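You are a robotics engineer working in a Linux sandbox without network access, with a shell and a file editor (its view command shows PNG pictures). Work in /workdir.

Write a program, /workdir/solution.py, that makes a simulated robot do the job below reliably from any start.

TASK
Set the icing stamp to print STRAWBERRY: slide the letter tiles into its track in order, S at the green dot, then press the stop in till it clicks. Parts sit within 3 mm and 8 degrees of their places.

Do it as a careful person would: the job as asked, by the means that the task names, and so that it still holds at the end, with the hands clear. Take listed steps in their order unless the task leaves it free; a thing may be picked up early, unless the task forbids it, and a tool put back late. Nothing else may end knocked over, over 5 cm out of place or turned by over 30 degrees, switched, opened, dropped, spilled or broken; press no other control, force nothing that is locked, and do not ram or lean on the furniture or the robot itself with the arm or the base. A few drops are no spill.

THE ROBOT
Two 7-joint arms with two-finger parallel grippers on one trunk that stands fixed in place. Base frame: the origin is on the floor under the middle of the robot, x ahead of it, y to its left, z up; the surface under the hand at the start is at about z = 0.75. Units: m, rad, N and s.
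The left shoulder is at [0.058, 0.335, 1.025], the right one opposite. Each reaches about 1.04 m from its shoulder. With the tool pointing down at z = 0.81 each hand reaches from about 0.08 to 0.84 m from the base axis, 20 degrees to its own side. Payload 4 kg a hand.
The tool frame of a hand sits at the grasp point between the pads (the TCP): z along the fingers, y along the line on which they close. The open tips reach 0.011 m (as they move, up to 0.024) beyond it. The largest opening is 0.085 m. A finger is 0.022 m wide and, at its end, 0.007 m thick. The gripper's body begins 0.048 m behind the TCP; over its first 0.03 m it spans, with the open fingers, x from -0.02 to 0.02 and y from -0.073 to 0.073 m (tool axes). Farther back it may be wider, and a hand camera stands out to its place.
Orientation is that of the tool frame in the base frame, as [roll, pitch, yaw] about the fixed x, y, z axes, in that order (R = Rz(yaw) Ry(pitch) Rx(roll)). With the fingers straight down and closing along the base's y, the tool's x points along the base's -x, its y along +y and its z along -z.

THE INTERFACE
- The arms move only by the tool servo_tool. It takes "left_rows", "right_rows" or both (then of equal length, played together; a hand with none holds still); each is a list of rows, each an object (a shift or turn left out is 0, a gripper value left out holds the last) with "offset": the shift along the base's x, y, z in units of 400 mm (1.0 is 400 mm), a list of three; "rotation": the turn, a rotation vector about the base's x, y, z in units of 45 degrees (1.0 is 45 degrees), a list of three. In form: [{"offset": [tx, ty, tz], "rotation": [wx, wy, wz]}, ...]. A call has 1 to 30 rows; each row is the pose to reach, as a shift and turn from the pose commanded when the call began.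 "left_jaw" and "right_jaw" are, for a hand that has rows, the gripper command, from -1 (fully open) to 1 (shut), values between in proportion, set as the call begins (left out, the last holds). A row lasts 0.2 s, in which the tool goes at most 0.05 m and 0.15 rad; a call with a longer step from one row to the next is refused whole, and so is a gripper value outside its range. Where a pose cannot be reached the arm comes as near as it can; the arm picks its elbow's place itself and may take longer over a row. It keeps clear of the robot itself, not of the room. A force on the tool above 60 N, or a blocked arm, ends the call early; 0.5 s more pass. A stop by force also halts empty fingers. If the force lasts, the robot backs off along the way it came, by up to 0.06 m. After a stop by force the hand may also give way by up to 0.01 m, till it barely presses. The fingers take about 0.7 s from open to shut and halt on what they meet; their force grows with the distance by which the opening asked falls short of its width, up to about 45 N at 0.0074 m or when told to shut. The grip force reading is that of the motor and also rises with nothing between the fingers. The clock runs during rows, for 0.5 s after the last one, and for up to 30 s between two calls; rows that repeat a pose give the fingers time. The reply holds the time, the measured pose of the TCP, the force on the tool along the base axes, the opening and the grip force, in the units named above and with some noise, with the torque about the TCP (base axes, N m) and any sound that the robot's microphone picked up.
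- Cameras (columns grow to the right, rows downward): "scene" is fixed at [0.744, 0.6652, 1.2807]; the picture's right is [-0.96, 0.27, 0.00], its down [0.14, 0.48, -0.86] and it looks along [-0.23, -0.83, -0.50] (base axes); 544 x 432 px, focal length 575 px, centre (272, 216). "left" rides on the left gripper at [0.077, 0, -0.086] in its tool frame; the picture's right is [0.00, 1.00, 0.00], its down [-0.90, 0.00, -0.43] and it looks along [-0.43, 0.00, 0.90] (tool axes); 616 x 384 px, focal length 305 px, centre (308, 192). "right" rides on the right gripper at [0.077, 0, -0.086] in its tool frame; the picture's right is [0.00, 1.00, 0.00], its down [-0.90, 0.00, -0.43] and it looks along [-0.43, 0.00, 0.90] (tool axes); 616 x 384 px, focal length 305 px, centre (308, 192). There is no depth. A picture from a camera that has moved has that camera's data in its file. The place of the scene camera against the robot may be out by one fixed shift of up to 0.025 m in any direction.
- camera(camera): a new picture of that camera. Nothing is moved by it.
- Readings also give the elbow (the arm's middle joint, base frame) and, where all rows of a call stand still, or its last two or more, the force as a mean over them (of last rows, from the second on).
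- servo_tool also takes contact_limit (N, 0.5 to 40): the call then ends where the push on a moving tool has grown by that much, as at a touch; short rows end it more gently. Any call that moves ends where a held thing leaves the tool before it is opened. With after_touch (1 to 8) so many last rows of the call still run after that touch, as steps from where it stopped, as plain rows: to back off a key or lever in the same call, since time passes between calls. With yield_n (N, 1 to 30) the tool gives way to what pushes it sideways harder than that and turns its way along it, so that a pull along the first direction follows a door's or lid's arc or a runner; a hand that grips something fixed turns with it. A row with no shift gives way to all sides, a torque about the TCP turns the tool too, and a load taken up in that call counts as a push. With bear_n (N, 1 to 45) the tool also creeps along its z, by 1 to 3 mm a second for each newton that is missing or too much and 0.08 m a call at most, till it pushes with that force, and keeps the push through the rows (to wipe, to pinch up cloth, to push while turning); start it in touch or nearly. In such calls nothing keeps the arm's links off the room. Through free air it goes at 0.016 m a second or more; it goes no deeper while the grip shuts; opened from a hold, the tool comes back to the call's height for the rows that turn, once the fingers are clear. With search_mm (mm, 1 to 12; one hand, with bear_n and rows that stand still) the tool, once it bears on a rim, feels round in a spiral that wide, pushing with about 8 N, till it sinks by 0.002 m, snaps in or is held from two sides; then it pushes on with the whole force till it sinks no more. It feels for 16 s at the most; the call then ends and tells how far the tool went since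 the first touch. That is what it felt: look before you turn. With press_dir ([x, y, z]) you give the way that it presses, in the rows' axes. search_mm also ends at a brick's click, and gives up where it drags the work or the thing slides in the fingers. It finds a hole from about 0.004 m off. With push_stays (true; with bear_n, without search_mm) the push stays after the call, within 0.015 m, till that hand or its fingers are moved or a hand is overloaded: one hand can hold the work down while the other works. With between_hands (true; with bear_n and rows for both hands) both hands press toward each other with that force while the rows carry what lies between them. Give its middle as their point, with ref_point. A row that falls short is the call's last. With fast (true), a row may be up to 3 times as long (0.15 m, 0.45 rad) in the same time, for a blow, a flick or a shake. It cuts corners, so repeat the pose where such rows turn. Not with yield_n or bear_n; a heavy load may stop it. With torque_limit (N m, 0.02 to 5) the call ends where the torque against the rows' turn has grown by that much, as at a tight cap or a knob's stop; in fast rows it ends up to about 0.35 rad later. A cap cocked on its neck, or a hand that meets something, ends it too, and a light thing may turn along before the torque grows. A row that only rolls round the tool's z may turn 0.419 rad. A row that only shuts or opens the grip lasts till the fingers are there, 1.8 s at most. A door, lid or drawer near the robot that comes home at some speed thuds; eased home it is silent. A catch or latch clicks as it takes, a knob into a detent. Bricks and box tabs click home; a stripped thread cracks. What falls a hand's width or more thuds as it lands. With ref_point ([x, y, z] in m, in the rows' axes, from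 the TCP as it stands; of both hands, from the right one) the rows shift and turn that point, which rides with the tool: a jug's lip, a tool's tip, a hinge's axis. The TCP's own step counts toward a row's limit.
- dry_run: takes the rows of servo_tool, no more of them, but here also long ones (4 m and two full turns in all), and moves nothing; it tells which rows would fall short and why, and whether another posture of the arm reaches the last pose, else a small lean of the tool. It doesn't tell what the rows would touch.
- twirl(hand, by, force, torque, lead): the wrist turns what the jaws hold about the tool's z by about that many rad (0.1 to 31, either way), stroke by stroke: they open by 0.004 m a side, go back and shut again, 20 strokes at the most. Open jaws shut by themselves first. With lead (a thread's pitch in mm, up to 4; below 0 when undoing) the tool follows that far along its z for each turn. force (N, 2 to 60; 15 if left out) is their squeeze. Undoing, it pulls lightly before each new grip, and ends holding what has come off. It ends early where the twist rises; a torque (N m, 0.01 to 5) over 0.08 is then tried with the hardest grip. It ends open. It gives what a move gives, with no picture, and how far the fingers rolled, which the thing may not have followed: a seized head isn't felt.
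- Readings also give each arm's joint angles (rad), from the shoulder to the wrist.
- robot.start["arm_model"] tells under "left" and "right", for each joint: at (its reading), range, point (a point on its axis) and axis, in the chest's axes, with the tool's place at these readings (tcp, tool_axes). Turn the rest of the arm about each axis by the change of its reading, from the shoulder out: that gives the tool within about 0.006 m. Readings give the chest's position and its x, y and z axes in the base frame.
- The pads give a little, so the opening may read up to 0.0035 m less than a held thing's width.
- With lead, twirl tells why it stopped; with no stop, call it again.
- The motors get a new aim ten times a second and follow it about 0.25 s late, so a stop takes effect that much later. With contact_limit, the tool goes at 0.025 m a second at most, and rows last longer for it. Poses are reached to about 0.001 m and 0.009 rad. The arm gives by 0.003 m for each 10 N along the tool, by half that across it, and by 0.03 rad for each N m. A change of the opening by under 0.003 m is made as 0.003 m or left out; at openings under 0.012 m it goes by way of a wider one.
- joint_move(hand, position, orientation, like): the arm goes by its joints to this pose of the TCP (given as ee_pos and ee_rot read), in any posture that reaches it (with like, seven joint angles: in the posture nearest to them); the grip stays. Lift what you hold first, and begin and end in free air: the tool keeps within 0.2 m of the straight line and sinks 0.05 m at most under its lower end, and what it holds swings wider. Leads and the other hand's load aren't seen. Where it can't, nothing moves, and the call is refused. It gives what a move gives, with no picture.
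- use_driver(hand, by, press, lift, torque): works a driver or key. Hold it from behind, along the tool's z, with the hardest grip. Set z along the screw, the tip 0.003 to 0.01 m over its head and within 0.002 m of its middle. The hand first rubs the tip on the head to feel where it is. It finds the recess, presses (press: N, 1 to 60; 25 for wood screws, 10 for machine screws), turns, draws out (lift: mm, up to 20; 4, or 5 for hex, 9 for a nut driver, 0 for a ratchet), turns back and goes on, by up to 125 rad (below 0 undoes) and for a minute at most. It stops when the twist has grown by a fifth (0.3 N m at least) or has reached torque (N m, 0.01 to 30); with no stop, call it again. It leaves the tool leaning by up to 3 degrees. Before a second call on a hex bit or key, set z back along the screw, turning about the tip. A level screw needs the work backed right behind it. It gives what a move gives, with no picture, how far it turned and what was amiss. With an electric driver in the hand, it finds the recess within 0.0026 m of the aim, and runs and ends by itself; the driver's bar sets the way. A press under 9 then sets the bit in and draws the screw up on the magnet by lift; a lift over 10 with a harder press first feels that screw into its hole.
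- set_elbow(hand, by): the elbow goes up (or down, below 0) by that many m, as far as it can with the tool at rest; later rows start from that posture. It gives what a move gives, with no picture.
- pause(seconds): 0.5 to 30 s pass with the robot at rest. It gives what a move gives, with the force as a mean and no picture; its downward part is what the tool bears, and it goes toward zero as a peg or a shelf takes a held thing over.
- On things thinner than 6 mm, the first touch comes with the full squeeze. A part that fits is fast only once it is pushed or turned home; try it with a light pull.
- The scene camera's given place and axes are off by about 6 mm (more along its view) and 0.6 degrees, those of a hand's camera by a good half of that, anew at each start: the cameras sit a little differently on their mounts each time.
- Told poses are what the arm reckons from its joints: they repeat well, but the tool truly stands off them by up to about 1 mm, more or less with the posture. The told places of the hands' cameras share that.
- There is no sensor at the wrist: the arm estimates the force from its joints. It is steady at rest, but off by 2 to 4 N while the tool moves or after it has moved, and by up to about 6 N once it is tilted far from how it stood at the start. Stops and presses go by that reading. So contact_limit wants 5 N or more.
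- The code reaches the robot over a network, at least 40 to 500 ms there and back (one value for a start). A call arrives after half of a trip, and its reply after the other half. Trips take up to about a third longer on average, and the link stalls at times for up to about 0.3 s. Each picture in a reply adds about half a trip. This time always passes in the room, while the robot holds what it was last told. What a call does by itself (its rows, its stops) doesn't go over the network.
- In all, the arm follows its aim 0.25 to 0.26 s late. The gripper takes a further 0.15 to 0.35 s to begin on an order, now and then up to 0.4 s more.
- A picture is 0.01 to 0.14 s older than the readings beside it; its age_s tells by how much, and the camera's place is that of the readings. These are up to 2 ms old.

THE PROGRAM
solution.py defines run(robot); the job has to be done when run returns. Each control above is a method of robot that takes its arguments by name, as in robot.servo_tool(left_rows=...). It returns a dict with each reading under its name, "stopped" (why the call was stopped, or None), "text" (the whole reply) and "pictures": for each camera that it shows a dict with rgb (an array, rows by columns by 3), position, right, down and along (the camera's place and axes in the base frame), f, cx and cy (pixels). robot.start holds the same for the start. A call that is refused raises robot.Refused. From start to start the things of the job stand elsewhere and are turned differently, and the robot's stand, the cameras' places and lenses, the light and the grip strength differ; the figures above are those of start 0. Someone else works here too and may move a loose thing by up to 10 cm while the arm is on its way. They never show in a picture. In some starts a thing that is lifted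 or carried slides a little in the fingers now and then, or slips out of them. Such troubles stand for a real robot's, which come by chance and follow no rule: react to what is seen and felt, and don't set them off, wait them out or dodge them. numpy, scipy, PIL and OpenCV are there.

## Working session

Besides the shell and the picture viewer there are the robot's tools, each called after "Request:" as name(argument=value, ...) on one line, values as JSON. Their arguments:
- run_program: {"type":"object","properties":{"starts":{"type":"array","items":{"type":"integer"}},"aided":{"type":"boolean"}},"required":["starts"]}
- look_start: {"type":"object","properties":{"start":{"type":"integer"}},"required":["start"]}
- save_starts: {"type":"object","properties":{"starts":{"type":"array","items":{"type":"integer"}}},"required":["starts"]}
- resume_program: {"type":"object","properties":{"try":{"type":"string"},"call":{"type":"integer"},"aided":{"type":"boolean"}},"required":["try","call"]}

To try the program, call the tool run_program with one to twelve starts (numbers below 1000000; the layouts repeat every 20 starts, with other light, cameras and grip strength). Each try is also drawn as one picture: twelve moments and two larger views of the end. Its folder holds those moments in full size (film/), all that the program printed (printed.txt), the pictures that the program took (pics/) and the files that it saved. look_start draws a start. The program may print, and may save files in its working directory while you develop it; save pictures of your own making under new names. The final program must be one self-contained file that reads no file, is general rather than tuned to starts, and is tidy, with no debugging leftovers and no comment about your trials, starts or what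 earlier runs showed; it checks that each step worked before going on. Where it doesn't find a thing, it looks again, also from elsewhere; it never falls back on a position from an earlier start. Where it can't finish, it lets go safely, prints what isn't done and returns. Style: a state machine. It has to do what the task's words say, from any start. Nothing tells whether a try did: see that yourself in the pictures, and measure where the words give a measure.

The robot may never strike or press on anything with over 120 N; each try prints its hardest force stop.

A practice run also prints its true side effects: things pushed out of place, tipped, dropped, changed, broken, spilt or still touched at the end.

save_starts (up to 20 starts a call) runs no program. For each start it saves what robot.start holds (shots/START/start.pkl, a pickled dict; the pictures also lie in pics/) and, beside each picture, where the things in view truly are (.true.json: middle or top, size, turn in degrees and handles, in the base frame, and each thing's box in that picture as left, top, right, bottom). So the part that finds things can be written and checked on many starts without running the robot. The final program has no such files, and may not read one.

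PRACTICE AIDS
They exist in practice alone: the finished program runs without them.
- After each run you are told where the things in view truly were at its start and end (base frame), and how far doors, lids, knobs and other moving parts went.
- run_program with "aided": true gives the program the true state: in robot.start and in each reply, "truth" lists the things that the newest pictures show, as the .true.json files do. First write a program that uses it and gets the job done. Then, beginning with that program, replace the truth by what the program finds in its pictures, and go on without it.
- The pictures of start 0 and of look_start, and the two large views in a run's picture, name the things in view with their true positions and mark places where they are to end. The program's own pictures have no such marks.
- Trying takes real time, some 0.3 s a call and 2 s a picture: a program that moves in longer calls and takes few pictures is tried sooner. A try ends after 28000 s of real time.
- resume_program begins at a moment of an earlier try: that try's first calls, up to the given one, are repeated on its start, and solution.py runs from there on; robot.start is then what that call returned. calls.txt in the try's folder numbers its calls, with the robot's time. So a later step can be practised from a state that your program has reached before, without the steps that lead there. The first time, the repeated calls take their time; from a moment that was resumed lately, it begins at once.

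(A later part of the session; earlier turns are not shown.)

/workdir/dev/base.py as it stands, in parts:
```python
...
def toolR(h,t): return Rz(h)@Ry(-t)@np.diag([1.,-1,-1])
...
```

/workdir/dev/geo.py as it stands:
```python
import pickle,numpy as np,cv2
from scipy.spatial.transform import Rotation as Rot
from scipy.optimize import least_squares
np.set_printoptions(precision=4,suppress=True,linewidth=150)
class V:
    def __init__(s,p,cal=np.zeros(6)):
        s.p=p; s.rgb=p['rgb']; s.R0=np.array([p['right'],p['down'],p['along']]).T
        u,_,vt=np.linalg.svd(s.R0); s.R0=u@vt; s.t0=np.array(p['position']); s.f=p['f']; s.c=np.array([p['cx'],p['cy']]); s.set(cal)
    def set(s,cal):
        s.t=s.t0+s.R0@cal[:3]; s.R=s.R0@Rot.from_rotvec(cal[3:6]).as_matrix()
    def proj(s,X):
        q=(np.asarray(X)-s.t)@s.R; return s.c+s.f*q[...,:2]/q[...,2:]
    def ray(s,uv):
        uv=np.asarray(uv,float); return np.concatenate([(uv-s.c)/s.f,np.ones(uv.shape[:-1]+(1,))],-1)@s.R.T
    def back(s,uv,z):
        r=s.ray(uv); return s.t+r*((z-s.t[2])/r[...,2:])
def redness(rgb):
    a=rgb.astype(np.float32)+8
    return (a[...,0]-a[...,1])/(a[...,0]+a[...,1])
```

Request:
run_program(starts=[1,4,5,6,12,19], aided=true)

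```text
start 1: the program ran to its end; ended at 375 s after 289 calls; force stops 0; side effects: none; picture: runs/008_start1/film.png
truly, at the start (base frame, m): icing stamp middle [0.756, -0.079, 0.767], turned -94.0 degrees; letter s tile middle [0.692, -0.087, 0.762], turned -83.0 degrees; letter t tile middle [0.587, -0.049, 0.762], turned -93.0 degrees; letter r tile middle [0.682, -0.169, 0.762], turned -93.0 degrees; letter a tile middle [0.69, 0.024, 0.762], turned -69.0 degrees; letter w tile middle [0.588, -0.115, 0.762], turned -82.0 degrees; letter b tile middle [0.614, 0.021, 0.762], turned 142.0 degrees; letter e tile middle [0.684, -0.131, 0.762], turned -89.0 degrees; letter r tile middle [0.636, -0.109, 0.762], turned -71.0 degrees; letter r tile middle [0.635, -0.069, 0.762], turned -89.0 degrees; letter y tile middle [0.586, -0.176, 0.762], turned 76.0 degrees; end stop middle [0.667, -0.267, 0.76], turned 32.0 degrees; icing scraper middle [0.708, 0.15, 0.756], turned -82.0 degrees
truly, at the end (base frame, m): icing stamp middle [0.757, -0.08, 0.767], turned -94.0 degrees; letter s tile middle [0.749, -0.179, 0.782], turned -92.0 degrees; letter t tile middle [0.751, -0.159, 0.782], turned -92.0 degrees; letter r tile middle [0.752, -0.139, 0.782], turned -92.0 degrees; letter a tile middle [0.754, -0.119, 0.782], turned -92.0 degrees; letter w tile middle [0.755, -0.099, 0.782], turned -92.0 degrees; letter b tile middle [0.757, -0.079, 0.782], turned -92.0 degrees; letter e tile middle [0.758, -0.06, 0.782], turned -92.0 degrees; letter r tile middle [0.76, -0.04, 0.782], turned -92.0 degrees; letter r tile middle [0.761, -0.02, 0.782], turned -92.0 degrees; letter y tile middle [0.697, -0.003, 0.76], turned -158.0 degrees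; end stop middle [0.765, 0.025, 0.782], turned -4.0 degrees; icing spatula middle [0.909, -0.245, 0.764], turned 2.0 degrees; front carrier clip middle [0.911, 0.06, 0.82], turned to 166.0 degrees (shut 0.0, open 168.0); icing scraper middle [0.708, 0.15, 0.756], turned -82.0 degrees; iced cake middle [1.041, -0.053, 0.868]
truly, parts that move: front carrier clip turns from 0 (shut) to 168 (open) degrees: 166 at the start, 166 to 166 on the way, 166 at the end; turntable platter turns from 0 (shut) to 360 (open) degrees: 0 at the start, 0 to 0 on the way, 0 at the end
ft the tool; the commanded pose is now the measured one []
  ERR [-0.0249 -0.005  -0.0017] [-0.0014 -0.0001 -0.0009]
   held3 [0.697, -0.003, 0.76] -158.0 90 [0.6975 0.0075 0.8283] 0.0
in t 284.3 p [0.7648 0.0268 0.7886] F [1.7, -1.2, 1.0] w 0.0 38.4
home t 294.2 p [0.7649 0.0182 0.7882] F [0.5, 0.7, 0.8] w 0.0 38.6
[('t', [0.756, -0.08, 0.767], -94.0, 0), ('s', [0.749, -0.178, 0.782], -92.0, 0), ('t', [0.75, -0.158, 0.782], -91.0, 0), ('r', [0.752, -0.139, 0.782], -91.0, 0), ('a', [0.753, -0.119, 0.782], -91.0, 0), ('w', [0.755, -0.099, 0.782], -91.0, 0), ('b', [0.756, -0.079, 0.782], -91.0, 0), ('e', [0.758, -0.059, 0.782], -91.0, 0), ('r', [0.759, -0.039, 0.782], -91.0, 0), ('r', [0.76, -0.019, 0.782], -91.0, 0)]
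grip end stop t 316.2 p [ 0.6682 -0.2654  0.7686] F [2.5, -1.1, 1.2] w 0.026 47.5
   held [0.667, -0.266, 0.815] 32.0 0 [ 0.6687 -0.2659  0.8234] 0.026
   held2 [0.438, -0.04, 0.815] -4.0 0 [ 0.4393 -0.0405  0.8228] 0.026
grip end stop t 341.7 p [ 0.4414 -0.0404  0.768 ] F [0.6, -0.1, 1.8] w 0.026 47.8
   held [0.438, -0.04, 0.816] -4.0 0 [ 0.4409 -0.0406  0.8242] 0.026
stop in t 348.7 p [0.7651 0.0261 0.7997] F [0.2, -1.3, 0.8] w 0.026 47.6
[{'name': 'end stop', 'centre': [0.764, 0.025, 0.782], 'size': [0.026, 0.026, 0.021], 'yaw': -3.0, 'tilt': 0, 'foot_top_z': [0.771, 0.792]}]
  NOTE 356.6 left stopped in row 6 (left hand): the force on the tool changed by as much as was asked; the commanded pose now lies on the row's line []
  ERR [ 0.0001 -0.0001  0.0026] [-0.0004  0.0018 -0.0004]
touch t 356.6 p [0.7725 0.027  0.7976] F [0.5, -1.4, 0.4] w 0.0 38.1
press t 357.9 p [0.7727 0.0267 0.7976] F [0.3, -1.2, 2.6] w 0.0 38.0
press t 359.1 p [0.7729 0.0268 0.7975] F [-0.3, -0.9, 3.7] w 0.0 37.7
press t 360.4 p [0.7731 0.0267 0.7975] F [-0.8, -0.7, 4.8] w 0.0 38.3
press t 361.6 p [0.7731 0.0268 0.7974] F [-1.2, -0.9, 6.6] w 0.0 38.3
press t 362.9 p [0.7733 0.0267 0.7974] F [-2.4, 0.2, 8.1] w 0.0 37.9
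press t 364.1 p [0.7734 0.0267 0.7975] F [-1.9, 0.3, 9.8] w 0.0 37.9
press t 365.4 p [0.7735 0.0267 0.7974] F [-2.3, 0.5, 10.9] w 0.0 37.3
press t 366.6 p [0.7737 0.0266 0.7974] F [-3.5, 1.1, 13.2] w 0.0 38.3
press t 367.9 p [0.7739 0.0265 0.7973] F [-4.0, 1.3, 14.2] w 0.0 37.4
press t 369.1 p [0.7744 0.0263 0.7973] F [-4.3, 1.7, 16.0] w 0.0 37.9
press t 370.4 p [0.7749 0.0261 0.7971] F [-2.9, 1.3, 16.4] w 0.0 38.3
[{'name': 'end stop', 'centre': [0.765, 0.025, 0.782], 'size': [0.026, 0.026, 0.021], 'yaw': -4.0, 'tilt': 0, 'foot_top_z': [0.771, 0.792]}]

start 4: the program ran to its end; ended at 328 s after 273 calls; force stops 0; side effects: none; picture: runs/008_start4/film.png
truly, at the start (base frame, m): icing stamp middle [0.818, 0.076, 0.767], turned -89.0 degrees; letter s tile middle [0.636, 0.142, 0.762], turned 178.0 degrees; letter t tile middle [0.55, 0.165, 0.762], turned -116.0 degrees; letter r tile middle [0.706, 0.087, 0.762], turned 55.0 degrees; letter a tile middle [0.752, 0.223, 0.762], turned -102.0 degrees; letter w tile middle [0.702, -0.025, 0.762], turned -62.0 degrees; letter b tile middle [0.546, 0.216, 0.762], turned 168.0 degrees; letter e tile middle [0.634, 0.067, 0.762], turned -88.0 degrees; letter r tile middle [0.539, 0.073, 0.762], turned -70.0 degrees; letter r tile middle [0.699, 0.167, 0.762], turned -58.0 degrees; letter y tile middle [0.615, 0.015, 0.762], turned 71.0 degrees; end stop middle [0.575, -0.107, 0.76], turned 39.0 degrees; icing spatula middle [0.859, -0.095, 0.764], turned 2.0 degrees; icing scraper middle [0.658, 0.3, 0.756], turned -82.0 degrees
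truly, at the end (base frame, m): icing stamp middle [0.817, 0.074, 0.767], turned -88.0 degrees; letter s tile middle [0.82, -0.024, 0.782], turned -86.0 degrees; letter t tile middle [0.819, -0.004, 0.782], turned -86.0 degrees; letter r tile middle [0.819, 0.016, 0.782], turned -86.0 degrees; letter a tile middle [0.818, 0.036, 0.782], turned -86.0 degrees; letter w tile middle [0.817, 0.056, 0.782], turned -86.0 degrees; letter b tile middle [0.817, 0.076, 0.782], turned -86.0 degrees; letter e tile middle [0.816, 0.095, 0.782], turned -86.0 degrees; letter r tile middle [0.816, 0.115, 0.782], turned -86.0 degrees; letter r tile middle [0.815, 0.135, 0.782], turned -87.0 degrees; letter y tile middle [0.815, 0.156, 0.782], turned -88.0 degrees; end stop middle [0.814, 0.18, 0.782], turned 1.0 degrees; front carrier clip middle [0.861, 0.21, 0.82], turned to 166.0 degrees (shut 0.0, open 168.0); icing spatula middle [0.859, -0.095, 0.764], turned 2.0 degrees; iced cake middle [0.991, 0.097, 0.868]; cake carrier base middle [1.0, 0.1, 0.823], turned -90.0 degrees
truly, parts that move: front carrier clip turns from 0 (shut) to 168 (open) degrees: 166 at the start, 166 to 166 on the way, 166 at the end; turntable platter turns from 0 (shut) to 360 (open) degrees: 0 at the start, 0 to 0 on the way, 0 at the end
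0 [0.6155 0.0169 0.8229] 0.0179
   held2 [0.439, 0.039, 0.818] -89.0 1 [0.4399 0.0375 0.8228] 0.0179
grip letter y tile t 269.8 p [0.4419 0.0394 0.7671] F [0.3, 0.5, 0.5] w 0.0201 37.9
   held [0.439, 0.039, 0.818] -88.0 0 [0.4416 0.0392 0.8231] 0.0201
   held3 [0.771, 0.163, 0.825] -88.0 0 [0.7732 0.1641 0.8303] 0.0201
in t 276.2 p [0.8147 0.1821 0.7915] F [-2.2, 1.4, 3.9] w 0.0201 37.4
home t 285.3 p [0.8158 0.1747 0.792 ] F [0.2, 2.9, 4.6] w 0.0 30.5
  ERR [-0.0016  0.0004 -0.0041] [-0.0007  0.0059  0.0002]
[('t', [0.816, 0.075, 0.767], -88.0, 0), ('s', [0.819, -0.024, 0.782], -86.0, 0), ('t', [0.819, -0.004, 0.782], -85.0, 0), ('r', [0.818, 0.016, 0.782], -85.0, 0), ('a', [0.817, 0.036, 0.782], -85.0, 0), ('w', [0.817, 0.056, 0.782], -85.0, 0), ('b', [0.816, 0.076, 0.782], -85.0, 0), ('e', [0.816, 0.096, 0.782], -85.0, 0), ('r', [0.815, 0.116, 0.782], -85.0, 0), ('r', [0.814, 0.138, 0.782], -87.0, 0), ('y', [0.813, 0.158, 0.782], -88.0, 0)]
grip end stop t 295.5 p [ 0.5769 -0.1058  0.7689] F [0.5, 1.3, 0.8] w 0.0258 37.8
   held [0.575, -0.106, 0.816] 39.0 0 [ 0.5769 -0.1054  0.8245] 0.0258
stop in t 302.3 p [0.8145 0.1816 0.7992] F [0.9, 1.7, -0.1] w 0.0258 37.0
[{'name': 'end stop', 'centre': [0.813, 0.18, 0.782], 'size': [0.026, 0.026, 0.021], 'yaw': 2.0, 'tilt': 0, 'foot_top_z': [0.771, 0.792]}]
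  NOTE 310.6 left stopped in row 6 (left hand): the force on the tool changed by as much as was asked; the commanded pose now lies on the row's line []
  ERR [ 0.0009 -0.0003  0.0032] [0.0032 0.0019 0.0017]
touch t 310.6 p [0.8221 0.183  0.7982] F [1.1, -0.3, 0.0] w 0.0 28.0
press t 311.8 p [0.8217 0.1828 0.7981] F [1.7, -0.1, 2.1] w 0.0 27.9
press t 313.0 p [0.8219 0.1827 0.7981] F [1.4, 0.0, 3.2] w 0.0 27.7
press t 314.2 p [0.8223 0.1828 0.798 ] F [1.1, 0.2, 4.1] w 0.0 27.8
press t 315.3 p [0.8223 0.1828 0.798 ] F [0.8, 0.7, 6.2] w 0.0 27.6
press t 316.5 p [0.8223 0.1829 0.7981] F [0.3, 0.7, 7.3] w 0.0 27.6
press t 317.7 p [0.8224 0.1829 0.798 ] F [-1.0, 1.1, 9.5] w 0.0 28.1
press t 318.8 p [0.8225 0.1828 0.798 ] F [-1.5, 1.3, 10.6] w 0.0 27.0
press t 320.0 p [0.8227 0.1829 0.7979] F [-2.5, 0.8, 12.5] w 0.0 27.6
press t 321.2 p [0.8231 0.183  0.7978] F [-3.4, 1.6, 13.8] w 0.0 27.8
press t 322.4 p [0.8235 0.183  0.7977] F [-4.1, 1.2, 15.5] w 0.0 28.1
press t 323.6 p [0.8237 0.1829 0.7977] F [-3.3, 1.3, 16.1] w 0.0 27.5
[{'name': 'end stop', 'centre': [0.814, 0.18, 0.782], 'size': [0.026, 0.026, 0.021], 'yaw': 1.0, 'tilt': 0, 'foot_top_z': [0.771, 0.792]}]

start 5: the program ran to its end; ended at 513 s after 360 calls; force stops 0; side effects: none; picture: runs/008_start5/film.png
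truly, at the start (base frame, m): icing stamp middle [0.765, -0.027, 0.767], turned 77.0 degrees; letter s tile middle [0.665, -0.029, 0.762], turned -76.0 degrees; letter t tile middle [0.539, 0.0, 0.762], turned 136.0 degrees; letter r tile middle [0.58, -0.125, 0.762], turned -99.0 degrees; letter a tile middle [0.617, 0.085, 0.762], turned 146.0 degrees; letter w tile middle [0.595, -0.064, 0.762], turned -68.0 degrees; letter b tile middle [0.57, 0.148, 0.762], turned -11.0 degrees; letter e tile middle [0.662, -0.078, 0.762], turned -111.0 degrees; letter r tile middle [0.545, -0.07, 0.762], turned -92.0 degrees; letter r tile middle [0.67, 0.046, 0.762], turned -88.0 degrees; letter y tile middle [0.53, -0.141, 0.762], turned -16.0 degrees; end stop middle [0.541, -0.231, 0.76], turned 28.0 degrees; icing scraper middle [0.658, 0.2, 0.756], turned -82.0 degrees; icing spatula middle [0.859, -0.195, 0.764], turned 2.0 degrees; strawberry middle [0.691, 0.457, 0.767], turned 172.0 degrees; strawberry middle [0.66, 0.502, 0.77], turned -80.0 degrees
truly, at the end (base frame, m): icing stamp middle [0.765, -0.025, 0.767], turned 77.0 degrees; letter s tile middle [0.788, 0.071, 0.782], turned 76.0 degrees; letter t tile middle [0.783, 0.052, 0.782], turned 75.0 degrees; letter r tile middle [0.779, 0.033, 0.782], turned 75.0 degrees; letter a tile middle [0.774, 0.013, 0.782], turned 75.0 degrees; letter w tile middle [0.769, -0.006, 0.782], turned 75.0 degrees; letter b tile middle [0.765, -0.026, 0.782], turned 75.0 degrees; letter e tile middle [0.76, -0.045, 0.782], turned 75.0 degrees; letter r tile middle [0.756, -0.064, 0.782], turned 75.0 degrees; letter r tile middle [0.751, -0.084, 0.782], turned 75.0 degrees; letter y tile middle [0.746, -0.103, 0.782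], turned 75.0 degrees; end stop middle [0.741, -0.127, 0.781], turned -13.0 degrees; front carrier clip middle [0.861, 0.11, 0.82], turned to 166.0 degrees (shut 0.0, open 168.0); icing spatula middle [0.859, -0.195, 0.764], turned 2.0 degrees; icing scraper middle [0.658, 0.2, 0.756], turned -82.0 degrees; iced cake middle [0.991, -0.003, 0.868]
truly, parts that move: front carrier clip turns from 0 (shut) to 168 (open) degrees: 166 at the start, 166 to 166 on the way, 166 at the end; turntable platter turns from 0 (shut) to 360 (open) degrees: 0 at the start, 0 to 0 on the way, 0 at the end
0.817] 77.0 0 [ 0.4406 -0.0136  0.8225] 0.0179
grip letter y tile t 444.3 p [ 0.4422 -0.0151  0.7683] F [-0.7, -0.9, -0.7] w 0.0199 40.4
   held [0.439, -0.015, 0.817] 77.0 0 [ 0.4412 -0.0149  0.8228] 0.0199
   held3 [0.702, -0.104, 0.824] 77.0 0 [ 0.7053 -0.1048  0.8297] 0.0199
in t 451.7 p [ 0.7425 -0.1309  0.7917] F [-2.3, -2.4, 3.9] w 0.0199 40.1
home t 463.6 p [ 0.7438 -0.1249  0.7884] F [-1.6, -4.3, 1.3] w 0.0 33.2
[('t', [0.764, -0.025, 0.767], 77.0, 0), ('s', [0.787, 0.071, 0.782], 75.0, 0), ('t', [0.783, 0.052, 0.782], 75.0, 0), ('r', [0.778, 0.032, 0.782], 75.0, 0), ('a', [0.774, 0.013, 0.782], 75.0, 0), ('w', [0.769, -0.007, 0.782], 75.0, 0), ('b', [0.764, -0.026, 0.782], 75.0, 0), ('e', [0.76, -0.045, 0.782], 75.0, 0), ('r', [0.755, -0.065, 0.782], 75.0, 0), ('r', [0.75, -0.084, 0.782], 75.0, 0), ('y', [0.746, -0.103, 0.782], 75.0, 0)]
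grip end stop t 475.4 p [ 0.5426 -0.2297  0.7688] F [0.9, -1.1, -0.7] w 0.0261 40.3
   held [0.541, -0.23, 0.814] 27.0 0 [ 0.5423 -0.2298  0.8221] 0.0261
stop in t 485.1 p [ 0.7416 -0.1293  0.799 ] F [0.1, -1.6, -0.6] w 0.0261 40.6
[{'name': 'end stop', 'centre': [0.74, -0.128, 0.782], 'size': [0.026, 0.026, 0.021], 'yaw': -14.0, 'tilt': 0, 'foot_top_z': [0.771, 0.792]}]
  NOTE 493.9 right stopped in row 6 (right hand): the force on the tool changed by as much as was asked; the commanded pose now lies on the row's lin []
  ERR [0.0004 0.0004 0.0032] [-0.0003  0.005  -0.0008]
touch t 493.9 p [ 0.7487 -0.1318  0.7981] F [-0.3, -1.9, 1.3] w 0.0 31.2
press t 495.3 p [ 0.7494 -0.1325  0.7979] F [0.3, -2.0, 3.4] w 0.0 30.3
press t 496.6 p [ 0.7493 -0.1324  0.798 ] F [0.4, -2.4, 4.7] w 0.0 30.8
press t 498.0 p [ 0.7498 -0.1325  0.7979] F [-1.3, -2.3, 5.8] w 0.0 30.8
press t 499.3 p [ 0.7499 -0.1325  0.7978] F [-1.6, -2.9, 7.9] w 0.0 31.0
press t 500.7 p [ 0.7503 -0.1322  0.7979] F [-2.2, -3.1, 9.3] w 0.0 30.9
press t 502.0 p [ 0.7504 -0.1324  0.7978] F [-2.5, -3.0, 11.0] w 0.0 31.4
press t 503.4 p [ 0.7505 -0.1323  0.7977] F [-3.0, -3.2, 12.0] w 0.0 31.0
press t 504.8 p [ 0.7509 -0.1326  0.7974] F [-3.4, -3.4, 13.7] w 0.0 30.9
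press t 506.2 p [ 0.751  -0.1325  0.7974] F [-3.8, -3.8, 15.3] w 0.0 30.6
  NOTE 507.5 right  ['heard: snap']
press t 507.5 p [ 0.7501 -0.1326  0.7968] F [-5.1, -4.7, 16.8] w 0.0 30.8
press t 508.9 p [ 0.7504 -0.1325  0.7968] F [-6.6, -5.1, 18.6] w 0.0 30.8
[{'name': 'end stop', 'centre': [0.741, -0.127, 0.781], 'size': [0.026, 0.026, 0.021], 'yaw': -13.0, 'tilt': 0, 'foot_top_z': [0.77, 0.791]}]

start 6: the program ran to its end; ended at 273 s after 225 calls; force stops 0; side effects: none; picture: runs/008_start6/film.png
truly, at the start (base frame, m): icing stamp middle [0.783, -0.024, 0.767], turned -58.0 degrees; letter s tile middle [0.648, -0.023, 0.762], turned -84.0 degrees; letter t tile middle [0.59, 0.046, 0.762], turned -38.0 degrees; letter r tile middle [0.648, -0.152, 0.762], turned -100.0 degrees; letter a tile middle [0.63, 0.097, 0.762], turned -78.0 degrees; letter w tile middle [0.543, -0.078, 0.762], turned -125.0 degrees; letter b tile middle [0.534, 0.052, 0.762], turned -14.0 degrees; letter e tile middle [0.653, -0.091, 0.762], turned -94.0 degrees; letter r tile middle [0.579, -0.027, 0.762], turned -83.0 degrees; letter r tile middle [0.659, 0.035, 0.762], turned -80.0 degrees; letter y tile middle [0.57, -0.144, 0.762], turned -114.0 degrees; end stop middle [0.608, -0.228, 0.76], turned 107.0 degrees; icing scraper middle [0.658, 0.2, 0.756], turned -82.0 degrees; strawberry middle [0.691, 0.457, 0.767], turned 172.0 degrees; icing spatula middle [0.859, -0.195, 0.764], turned 2.0 degrees; front carrier clip middle [0.861, 0.11, 0.82], turned to 166.0 degrees (shut 0.0, open 168.0)
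truly, at the end (base frame, m): icing stamp middle [0.785, -0.023, 0.767], turned -58.0 degrees; letter s tile middle [0.837, -0.107, 0.782], turned -56.0 degrees; letter t tile middle [0.826, -0.09, 0.782], turned -56.0 degrees; letter r tile middle [0.816, -0.073, 0.782], turned -56.0 degrees; letter a tile middle [0.805, -0.056, 0.782], turned -56.0 degrees; letter w tile middle [0.795, -0.039, 0.782], turned -56.0 degrees; letter b tile middle [0.785, -0.022, 0.782], turned -56.0 degrees; letter e tile middle [0.774, -0.005, 0.782], turned -56.0 degrees; letter r tile middle [0.764, 0.012, 0.782], turned -56.0 degrees; letter r tile middle [0.753, 0.029, 0.782], turned -56.0 degrees; letter y tile middle [0.743, 0.046, 0.782], turned -56.0 degrees; end stop middle [0.73, 0.067, 0.782], turned 122.0 degrees; icing spatula middle [0.859, -0.195, 0.764], turned 2.0 degrees; front carrier clip middle [0.861, 0.11, 0.82], turned to 166.0 degrees (shut 0.0, open 168.0); iced cake middle [0.991, -0.003, 0.868]; cake carrier base middle [1.0, 0.0, 0.823], turned -90.0 degrees
truly, parts that move: front carrier clip turns from 0 (shut) to 168 (open) degrees: 166 at the start, 166 to 166 on the way, 166 at the end; turntable platter turns from 0 (shut) to 360 (open) degrees: 0 at the start, 0 to 0 on the way, 0 at the end
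, -56.0, 0), ('t', [0.825, -0.09, 0.782], -55.0, 0), ('r', [0.815, -0.073, 0.782], -55.0, 0), ('a', [0.804, -0.056, 0.782], -55.0, 0), ('w', [0.794, -0.039, 0.782], -55.0, 0), ('b', [0.783, -0.022, 0.782], -55.0, 0), ('e', [0.773, -0.005, 0.782], -55.0, 0), ('r', [0.762, 0.012, 0.782], -55.0, 0), ('r', [0.743, 0.043, 0.782], -58.0, 0)]
grip letter y tile t 210.0 p [ 0.572  -0.1445  0.7672] F [4.3, -0.2, -3.0] w 0.0201 38.8
   held [0.57, -0.143, 0.818] -114.0 0 [ 0.5718 -0.1451  0.8225] 0.0201
   held3 [0.701, 0.031, 0.825] -58.0 1 [0.703  0.0318 0.8304] 0.0201
in t 216.4 p [0.7292 0.0692 0.7904] F [1.9, 1.0, -1.8] w 0.0201 38.7
home t 225.3 p [0.7324 0.0636 0.7895] F [-0.5, 0.9, -2.6] w 0.0 30.8
[('t', [0.784, -0.024, 0.767], -58.0, 0), ('s', [0.836, -0.108, 0.782], -56.0, 0), ('t', [0.826, -0.091, 0.782], -55.0, 0), ('r', [0.815, -0.074, 0.782], -55.0, 0), ('a', [0.805, -0.057, 0.782], -55.0, 0), ('w', [0.794, -0.04, 0.782], -55.0, 0), ('b', [0.784, -0.023, 0.782], -55.0, 0), ('e', [0.773, -0.006, 0.782], -55.0, 0), ('r', [0.763, 0.011, 0.782], -55.0, 0), ('r', [0.752, 0.028, 0.782], -55.0, 0), ('y', [0.742, 0.045, 0.782], -55.0, 0)]
grip end stop t 237.3 p [ 0.6098 -0.2282  0.7691] F [1.6, 0.2, -2.4] w 0.0261 38.5
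   held [0.609, -0.228, 0.814] 107.0 0 [ 0.6103 -0.2274  0.8227] 0.0261
stop in t 246.0 p [0.7297 0.0672 0.7997] F [1.9, 1.4, -3.3] w 0.0261 38.2
[{'name': 'end stop', 'centre': [0.728, 0.066, 0.782], 'size': [0.026, 0.026, 0.021], 'yaw': 121.0, 'tilt': 0, 'foot_top_z': [0.771, 0.792]}]
touch t 254.4 p [0.7352 0.0729 0.7973] F [2.9, 1.9, -2.2] w 0.0 28.8
press t 255.6 p [0.7354 0.073  0.7972] F [3.1, 2.1, -0.3] w 0.0 29.0
press t 256.9 p [0.7355 0.073  0.7972] F [2.4, 1.8, 0.9] w 0.0 28.9
press t 258.1 p [0.7355 0.073  0.7972] F [2.0, 1.4, 2.1] w 0.0 29.1
press t 259.3 p [0.7356 0.0731 0.7971] F [1.1, 0.7, 4.2] w 0.0 29.1
press t 260.5 p [0.7357 0.0731 0.7971] F [0.4, 0.3, 5.2] w 0.0 29.1
press t 261.7 p [0.7361 0.073  0.797 ] F [-0.5, -0.3, 7.4] w 0.0 28.7
press t 262.9 p [0.7363 0.0731 0.7969] F [-1.0, -0.5, 8.5] w 0.0 29.5
press t 264.1 p [0.7364 0.0733 0.7969] F [-0.4, -0.3, 10.1] w 0.0 29.0
press t 265.3 p [0.7366 0.0733 0.7969] F [-0.7, -0.1, 11.1] w 0.0 28.8
press t 266.6 p [0.7368 0.0736 0.7969] F [-1.7, -0.9, 13.2] w 0.0 28.8
press t 267.8 p [0.737  0.0738 0.7969] F [-2.2, -1.2, 14.5] w 0.0 28.8
[{'name': 'end stop', 'centre': [0.73, 0.067, 0.782], 'size': [0.026, 0.026, 0.021], 'yaw': 122.0, 'tilt': 0, 'foot_top_z': [0.771, 0.792]}]

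start 12: the program ran to its end; ended at 223 s after 157 calls; force stops 0; side effects: none; picture: runs/008_start12/film.png
truly, at the start (base frame, m): icing stamp middle [0.687, -0.013, 0.767], turned -89.0 degrees; letter s tile middle [0.634, -0.025, 0.762], turned -90.0 degrees; letter t tile middle [0.59, 0.023, 0.762], turned -40.0 degrees; letter r tile middle [0.611, -0.172, 0.762], turned 130.0 degrees; letter a tile middle [0.748, -0.058, 0.762], turned -102.0 degrees; letter w tile middle [0.553, -0.084, 0.762], turned 162.0 degrees; letter b tile middle [0.541, 0.051, 0.762], turned 26.0 degrees; letter e tile middle [0.616, -0.084, 0.762], turned -66.0 degrees; letter r tile middle [0.535, -0.03, 0.762], turned 94.0 degrees; letter r tile middle [0.741, 0.003, 0.762], turned -98.0 degrees; letter y tile middle [0.534, -0.195, 0.762], turned -19.0 degrees; end stop middle [0.559, -0.135, 0.76], turned 99.0 degrees; icing scraper middle [0.658, 0.2, 0.756], turned -82.0 degrees; strawberry middle [0.691, 0.457, 0.767], turned 172.0 degrees; strawberry middle [0.66, 0.502, 0.77], turned -80.0 degrees; strawberry puree jug middle [0.835, 0.365, 0.8], turned -30.0 degrees
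truly, at the end (base frame, m): icing stamp middle [0.687, -0.013, 0.767], turned -89.0 degrees; letter s tile middle [0.687, -0.04, 0.782], turned -86.0 degrees; letter t tile middle [0.687, -0.02, 0.782], turned -86.0 degrees; letter r tile middle [0.687, 0.0, 0.782], turned -86.0 degrees; letter a tile middle [0.686, 0.02, 0.782], turned -86.0 degrees; letter w tile middle [0.686, 0.056, 0.782], turned -89.0 degrees; letter b tile middle [0.439, -0.035, 0.76], turned -16.0 degrees; letter e tile middle [0.616, -0.084, 0.762], turned -66.0 degrees; letter r tile middle [0.535, -0.03, 0.762], turned 94.0 degrees; letter r tile middle [0.741, 0.003, 0.762], turned -98.0 degrees; letter y tile middle [0.534, -0.195, 0.762], turned -19.0 degrees; end stop middle [0.559, -0.135, 0.76], turned 99.0 degrees; icing scraper middle [0.658, 0.2, 0.756], turned -82.0 degrees; icing spatula middle [0.859, -0.195, 0.764], turned 2.0 degrees
truly, parts that move: front carrier clip turns from 0 (shut) to 168 (open) degrees: 166 at the start, 166 to 166 on the way, 166 at the end; turntable platter turns from 0 (shut) to 360 (open) degrees: 0 at the start, 0 to 0 on the way, 0 at the end
d3 [0.644, 0.076, 0.825] -89.0 0 [0.6461 0.0767 0.8306] 0.0198
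in t 80.2 p [0.6872 0.0946 0.7876] F [1.7, 0.7, 0.5] w 0.0198 42.7
grip letter r tile t 95.1 p [ 0.612  -0.174   0.7676] F [1.6, 0.4, 2.1] w 0.0179 42.5
   held [0.61, -0.172, 0.817] 130.0 0 [ 0.6116 -0.1732  0.8221] 0.0179
   held2 [0.44, -0.009, 0.818] -89.0 0 [ 0.44   -0.0068  0.8232] 0.0179
grip letter r tile t 118.7 p [ 0.4422 -0.0088  0.7678] F [2.5, 0.0, 0.4] w 0.0198 42.5
   held [0.439, -0.009, 0.817] -89.0 0 [ 0.4414 -0.009   0.8232] 0.0198
   held3 [0.643, 0.077, 0.824] -89.0 0 [0.6453 0.0758 0.8292] 0.0198
in t 126.0 p [0.688  0.0945 0.7947] F [-0.7, 1.6, 7.6] w 0.0198 43.2
  ERR [ 0.0006 -0.0001  0.0059] [-0.0002 -0.0072 -0.0016]
  ERR [-0.0008  0.0007 -0.0061] [0.005  0.0019 0.006 ]
grip letter a tile t 140.7 p [ 0.7502 -0.0584  0.7674] F [2.1, 1.0, 1.8] w 0.0198 43.7
   held [0.748, -0.058, 0.818] -102.0 0 [ 0.7492 -0.0578  0.8227] 0.0198
   held3 [0.643, 0.076, 0.825] -89.0 0 [0.6455 0.0762 0.8303] 0.0198
in t 147.9 p [0.6878 0.0943 0.7946] F [-0.5, 2.5, 8.7] w 0.0198 42.4
  ERR [ 0.0004 -0.0002  0.0057] [-0.0049 -0.0073  0.0011]
  ERR [-0.0016  0.0009 -0.0062] [ 0.0058  0.0097 -0.0055]
grip letter w tile t 164.9 p [ 0.5527 -0.0863  0.7677] F [0.1, 0.4, 1.8] w 0.0198 42.3
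   held [0.554, -0.083, 0.817] 162.0 0 [ 0.5524 -0.0862  0.8221] 0.0198
   held2 [0.438, -0.007, 0.817] -89.0 0 [ 0.4402 -0.0065  0.8226] 0.0198
grip letter w tile t 186.1 p [ 0.4388 -0.0074  0.7672] F [1.7, 1.7, 2.1] w 0.0198 43.1
   held [0.437, -0.007, 0.817] -89.0 0 [ 0.4385 -0.0064  0.823 ] 0.0198
   held3 [0.644, 0.076, 0.825] -89.0 0 [0.6459 0.0764 0.8294] 0.0198
in t 193.7 p [0.6868 0.0946 0.7884] F [1.3, -0.1, 0.9] w 0.0198 42.2
[('t', [0.687, -0.013, 0.767], -89.0, 0), ('s', [0.687, -0.04, 0.782], -86.0, 0), ('t', [0.687, -0.02, 0.782], -86.0, 0), ('r', [0.687, 0.0, 0.782], -86.0, 0), ('a', [0.686, 0.02, 0.782], -86.0, 0), ('w', [0.686, 0.056, 0.782], -89.0, 0)]
grip letter b tile t 209.7 p [0.5425 0.0517 0.7671] F [2.6, -0.3, -0.2] w 0.0179 42.5
   held [0.541, 0.051, 0.818] 26.0 0 [0.5427 0.0519 0.8231] 0.0179
  NOTE 212.7 left stopped in row 3 (left hand): the held thing left the tool; the commanded pose is now the measured one []
  ERR [0.0776 0.0373 0.0005] [ 0.0011 -0.0012  1.716 ]
   held2 [0.439, -0.035, 0.76] -16.0 90 [0.5276 0.0428 0.823 ] 0.0
TIPPED {'name': 'letter b tile', 'centre': [0.439, -0.035, 0.76], 'size': [0.02, 0.026, 0.025], 'yaw': -16.0, 'tilt': 90, 'foot_top_z': [0.75, 0.77]}

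start 19: the program ran to its end; ended at 424 s after 342 calls; force stops 0; side effects: none; picture: runs/008_start19/film.png
truly, at the start (base frame, m): icing stamp middle [0.803, 0.136, 0.767], turned 89.0 degrees; letter s tile middle [0.691, 0.189, 0.762], turned -89.0 degrees; letter t tile middle [0.648, 0.15, 0.762], turned -100.0 degrees; letter r tile middle [0.68, -0.005, 0.762], turned -80.0 degrees; letter a tile middle [0.707, 0.241, 0.762], turned -80.0 degrees; letter w tile middle [0.582, 0.148, 0.762], turned 135.0 degrees; letter b tile middle [0.614, 0.236, 0.762], turned 69.0 degrees; letter e tile middle [0.731, 0.08, 0.762], turned -134.0 degrees; letter r tile middle [0.622, 0.085, 0.762], turned -167.0 degrees; letter r tile middle [0.732, 0.149, 0.762], turned -6.0 degrees; letter y tile middle [0.585, 0.011, 0.762], turned -101.0 degrees; end stop middle [0.629, 0.022, 0.76], turned -173.0 degrees; icing scraper middle [0.708, 0.35, 0.756], turned -82.0 degrees; icing spatula middle [0.909, -0.045, 0.764], turned 2.0 degrees
truly, at the end (base frame, m): icing stamp middle [0.803, 0.137, 0.767], turned 89.0 degrees; letter s tile middle [0.804, 0.236, 0.782], turned 88.0 degrees; letter t tile middle [0.804, 0.216, 0.782], turned 88.0 degrees; letter r tile middle [0.804, 0.196, 0.782], turned 88.0 degrees; letter a tile middle [0.803, 0.176, 0.782], turned 88.0 degrees; letter w tile middle [0.803, 0.156, 0.782], turned 88.0 degrees; letter b tile middle [0.803, 0.136, 0.782], turned 88.0 degrees; letter e tile middle [0.803, 0.116, 0.782], turned 88.0 degrees; letter r tile middle [0.802, 0.096, 0.782], turned 88.0 degrees; letter r tile middle [0.802, 0.076, 0.782], turned 88.0 degrees; letter y tile middle [0.801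, 0.057, 0.782], turned 88.0 degrees; end stop middle [0.801, 0.031, 0.781], turned -180.0 degrees; front carrier clip middle [0.911, 0.26, 0.82], turned to 166.0 degrees (shut 0.0, open 168.0); icing spatula middle [0.909, -0.045, 0.764], turned 2.0 degrees; icing scraper middle [0.708, 0.35, 0.756], turned -82.0 degrees; iced cake middle [1.041, 0.147, 0.868]
truly, parts that move: front carrier clip turns from 0 (shut) to 168 (open) degrees: 166 at the start, 166 to 166 on the way, 166 at the end; turntable platter turns from 0 (shut) to 360 (open) degrees: 0 at the start, 0 to 0 on the way, 0 at the end
2], 87.0, 0), ('e', [0.801, 0.116, 0.782], 87.0, 0), ('r', [0.801, 0.096, 0.782], 87.0, 0), ('r', [0.801, 0.059, 0.782], 89.0, 0)]
grip letter y tile t 343.5 p [0.5853 0.0129 0.7673] F [1.4, -1.8, 1.7] w 0.018 49.7
   held [0.585, 0.012, 0.817] -101.0 0 [0.5854 0.0133 0.8223] 0.018
   held2 [0.44, 0.069, 0.817] 89.0 0 [0.4397 0.0672 0.8227] 0.018
grip letter y tile t 364.3 p [0.4433 0.0692 0.7677] F [0.1, -3.1, 0.9] w 0.02 50.0
   held [0.441, 0.068, 0.817] 89.0 0 [0.4429 0.0687 0.8226] 0.02
   held3 [0.758, 0.046, 0.826] 89.0 0 [0.7599 0.0458 0.8305] 0.02
in t 372.1 p [0.8024 0.0283 0.7909] F [2.2, -3.1, 2.1] w 0.02 49.8
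home t 382.8 p [0.8027 0.0361 0.7896] F [0.7, -5.2, -1.3] w 0.0 40.5
[('t', [0.802, 0.137, 0.767], 89.0, 0), ('s', [0.804, 0.236, 0.782], 88.0, 0), ('t', [0.804, 0.216, 0.782], 88.0, 0), ('r', [0.803, 0.196, 0.782], 88.0, 0), ('a', [0.803, 0.176, 0.782], 88.0, 0), ('w', [0.803, 0.156, 0.782], 88.0, 0), ('b', [0.802, 0.137, 0.782], 88.0, 0), ('e', [0.802, 0.117, 0.782], 88.0, 0), ('r', [0.801, 0.097, 0.782], 88.0, 0), ('r', [0.801, 0.077, 0.782], 88.0, 0), ('y', [0.8, 0.057, 0.782], 88.0, 0)]
grip end stop t 394.1 p [0.631  0.0223 0.7685] F [0.1, -1.2, -1.2] w 0.026 49.3
   held [0.63, 0.022, 0.816] -173.0 0 [0.6312 0.0222 0.8242] 0.026
stop in t 400.1 p [0.8018 0.0303 0.7996] F [0.1, -2.3, 2.1] w 0.026 49.7
[{'name': 'end stop', 'centre': [0.8, 0.032, 0.782], 'size': [0.026, 0.026, 0.021], 'yaw': 180.0, 'tilt': 0, 'foot_top_z': [0.771, 0.792]}]
touch t 407.0 p [0.8092 0.0282 0.7975] F [0.4, -0.3, 3.2] w 0.0 39.7
press t 408.2 p [0.8095 0.0283 0.7976] F [-0.4, -0.2, 5.3] w 0.0 39.8
press t 409.4 p [0.8096 0.0281 0.7975] F [-1.6, 0.8, 6.7] w 0.0 40.2
press t 410.6 p [0.8096 0.028  0.7975] F [-1.7, 0.4, 8.7] w 0.0 40.2
press t 411.8 p [0.8097 0.0279 0.7974] F [-2.1, 0.7, 9.7] w 0.0 40.1
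press t 413.0 p [0.8098 0.0279 0.7974] F [-2.6, 0.8, 10.8] w 0.0 40.7
press t 414.2 p [0.8099 0.028  0.7972] F [-3.5, 1.2, 12.8] w 0.0 40.1
press t 415.4 p [0.8101 0.0278 0.7972] F [-3.9, 1.2, 13.8] w 0.0 40.2
press t 416.6 p [0.8104 0.0275 0.797 ] F [-3.0, 1.4, 15.3] w 0.0 39.5
press t 417.8 p [0.8106 0.0271 0.7968] F [-2.7, 1.0, 16.1] w 0.0 39.5
press t 418.9 p [0.8107 0.027  0.7968] F [-3.3, 1.1, 17.3] w 0.0 40.2
  NOTE 420.1 left  ['heard: snap']
press t 420.1 p [0.8104 0.0279 0.7962] F [-5.8, 2.1, 19.0] w 0.0 40.0
[{'name': 'end stop', 'centre': [0.801, 0.031, 0.781], 'size': [0.026, 0.026, 0.021], 'yaw': -180.0, 'tilt': 0, 'foot_top_z': [0.77, 0.791]}]
```

```bash
cd /workdir
grep -h "NOTE\|MOVED\|TIPPED" runs/008_*/printed.txt | grep -v "force on the tool" | cut -c1-260; python3 - <<'E'
import pickle,numpy as np,cv2
ims=[]
for s,idx in ((1,None),(12,None),(4,None),(6,None),(19,None),(5,None)):
    L=pickle.load(open(f'runs/008_start{s}/log.pkl','rb'))['log']
    if s==1: sel=[L[-1],L[-3]]
    elif s==12: sel=[L[-1],L[1]]
    elif s==4: sel=[L[1],[r for r in L if r['tag']=='stamp'][3]]
    else: sel=[[r for r in L if r['tag']=='stamp'][2]]
    ims+=[r['pictures'][r['side']]['rgb'] for r in sel]
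cv2.imwrite('pics/m.png',np.vstack([np.hstack(ims[i:i+3]) for i in (0,3,6)])[...,::-1])
E
```

```text
  NOTE 280.4 left stopped in row 8 (left hand): the held thing left the tool; the commanded pose is now the measured one []
  NOTE 63.9 left stopped in row 3 (left hand): the held thing left the tool; the commanded pose is now the measured one []
  NOTE 212.7 left stopped in row 3 (left hand): the held thing left the tool; the commanded pose is now the measured one []
TIPPED {'name': 'letter b tile', 'centre': [0.439, -0.035, 0.76], 'size': [0.02, 0.026, 0.025], 'yaw': -16.0, 'tilt': 90, 'foot_top_z': [0.75, 0.77]}
  NOTE 420.1 left  ['heard: snap']
  NOTE 507.5 right  ['heard: snap']
```

View /workdir/pics/m.png

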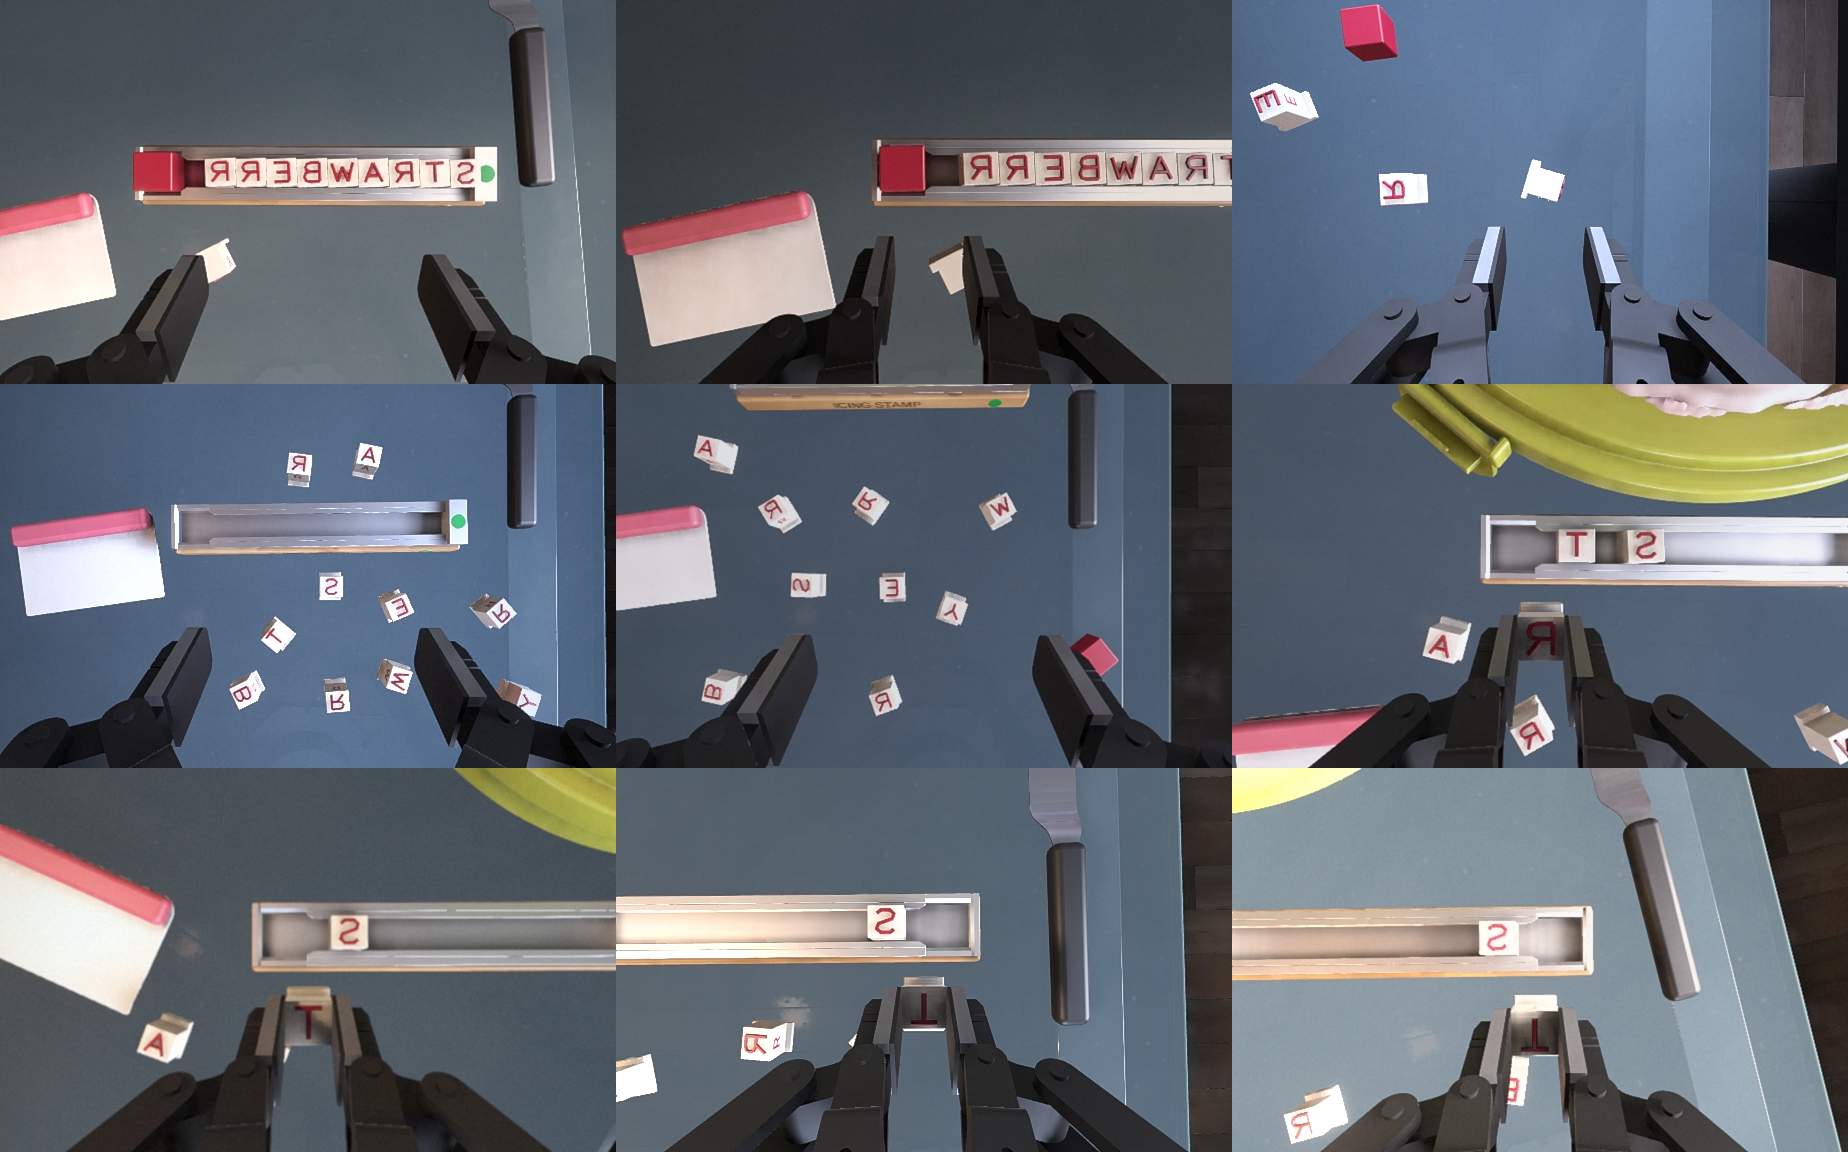

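```bash
cd /workdir; cat > dev/glyphs.py <<'E'
import sys,glob; sys.path.insert(0,'dev')
from geo import *
acc={}
g=(np.arange(160)-79.5)*0.00015; X,Y=np.meshgrid(g,-g)
def rect(v,c,a,z=0.774):
    P=np.stack([c[0]+np.cos(a)*X-np.sin(a)*Y,c[1]+np.sin(a)*X+np.cos(a)*Y,X*0+z],-1)
    q=v.proj(P).astype(np.float32); return cv2.remap(v.rgb,q[...,0],q[...,1],cv2.INTER_CUBIC)
for f in ['runs/007_start0/log.pkl']+glob.glob('runs/008*/log.pkl'):
    L=pickle.load(open(f,'rb'))['log']
    for r in L:
        v=V(r['pictures'][r['side']]); st=r['state']; s=r['side']
        R=Rot.from_euler('xyz',st[s+'_ee_rot']).as_matrix(); tip=np.array(st[s+'_ee_pos'])+R[:,2]*0.0235
        for t in r['truth']:
            if ('tile' in t['name'] or 'stop' in t['name']) and t['centre'][2]>0.8:
                d=np.array(t['centre'])-tip; h=R[:,0]*[1,1,0]; h/=np.linalg.norm(h)
                e=np.array([d@h+0.002,d[2]+(0.0055 if 'tile' in t['name'] else 0.008)])*1000
                if abs(e[1])>1.6 or t['tilt']>2: print(f[5:16],st['clock'],r['tag'],t['name'],e.round(1),t['tilt'])
            if r['tag']!='pre' or 'tile' not in t['name'] or t['tilt'] or t['centre'][2]>0.765: continue
            if np.linalg.norm(np.array(t['centre'][:2])-v.t[:2])>0.02: continue
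            a=np.radians(t['yaw']); c=np.array(t['centre'][:2])
            for k in range(2):
                im=rect(v,c,a); m=(im.min(2)>0.6*np.percentile(im.min(2),80))|(redness(im)>0.15)
                m[:,:]&=(np.abs(X)<0.012)
                red=np.clip(redness(im)-0.15,0,1)*(np.abs(X)<0.0085)*(np.abs(Y)<0.0105)
                ys,xs=np.nonzero(red>0.08)
                if len(xs)<100: break
                dx=(X[0,xs.min()]+X[0,xs.max()])/2; dy=(Y[ys.min(),0]+Y[ys.max(),0])/2
                c=c+[np.cos(a)*dx-np.sin(a)*dy,np.sin(a)*dx+np.cos(a)*dy]
            else: acc.setdefault(t['name'][7],[]).append(rect(v,c,a))
M={k:np.median(v,0).astype(np.uint8) for k,v in acc.items()}; print({k:len(v) for k,v in acc.items()})
pickle.dump(M,open('dev/meanglyph.pkl','wb'))
ims=[cv2.resize(M[k],None,fx=2.5,fy=2.5,interpolation=cv2.INTER_CUBIC) for k in 'strawbey']
cv2.imwrite('pics/z.png',np.vstack([np.hstack(ims[:4]),np.hstack(ims[4:])])[...,::-1])
E
python3 dev/glyphs.py
```

```text
008_start19 60.2 stamp letter s tile [ 0.1 -2.2] 1
008_start19 102.2 stamp letter t tile [ 0.8 -5.2] 2
008_start19 119.4 held letter r tile [0.4 1.7] 0
008_start19 246.9 held2 letter e tile [-1.  -2.9] 2
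008_start1/ 124.0 stamp letter w tile [ 0.7 -2. ] 0
{'s': 8, 't': 7, 'r': 23, 'a': 7, 'w': 7, 'b': 7, 'y': 9, 'e': 6}
```

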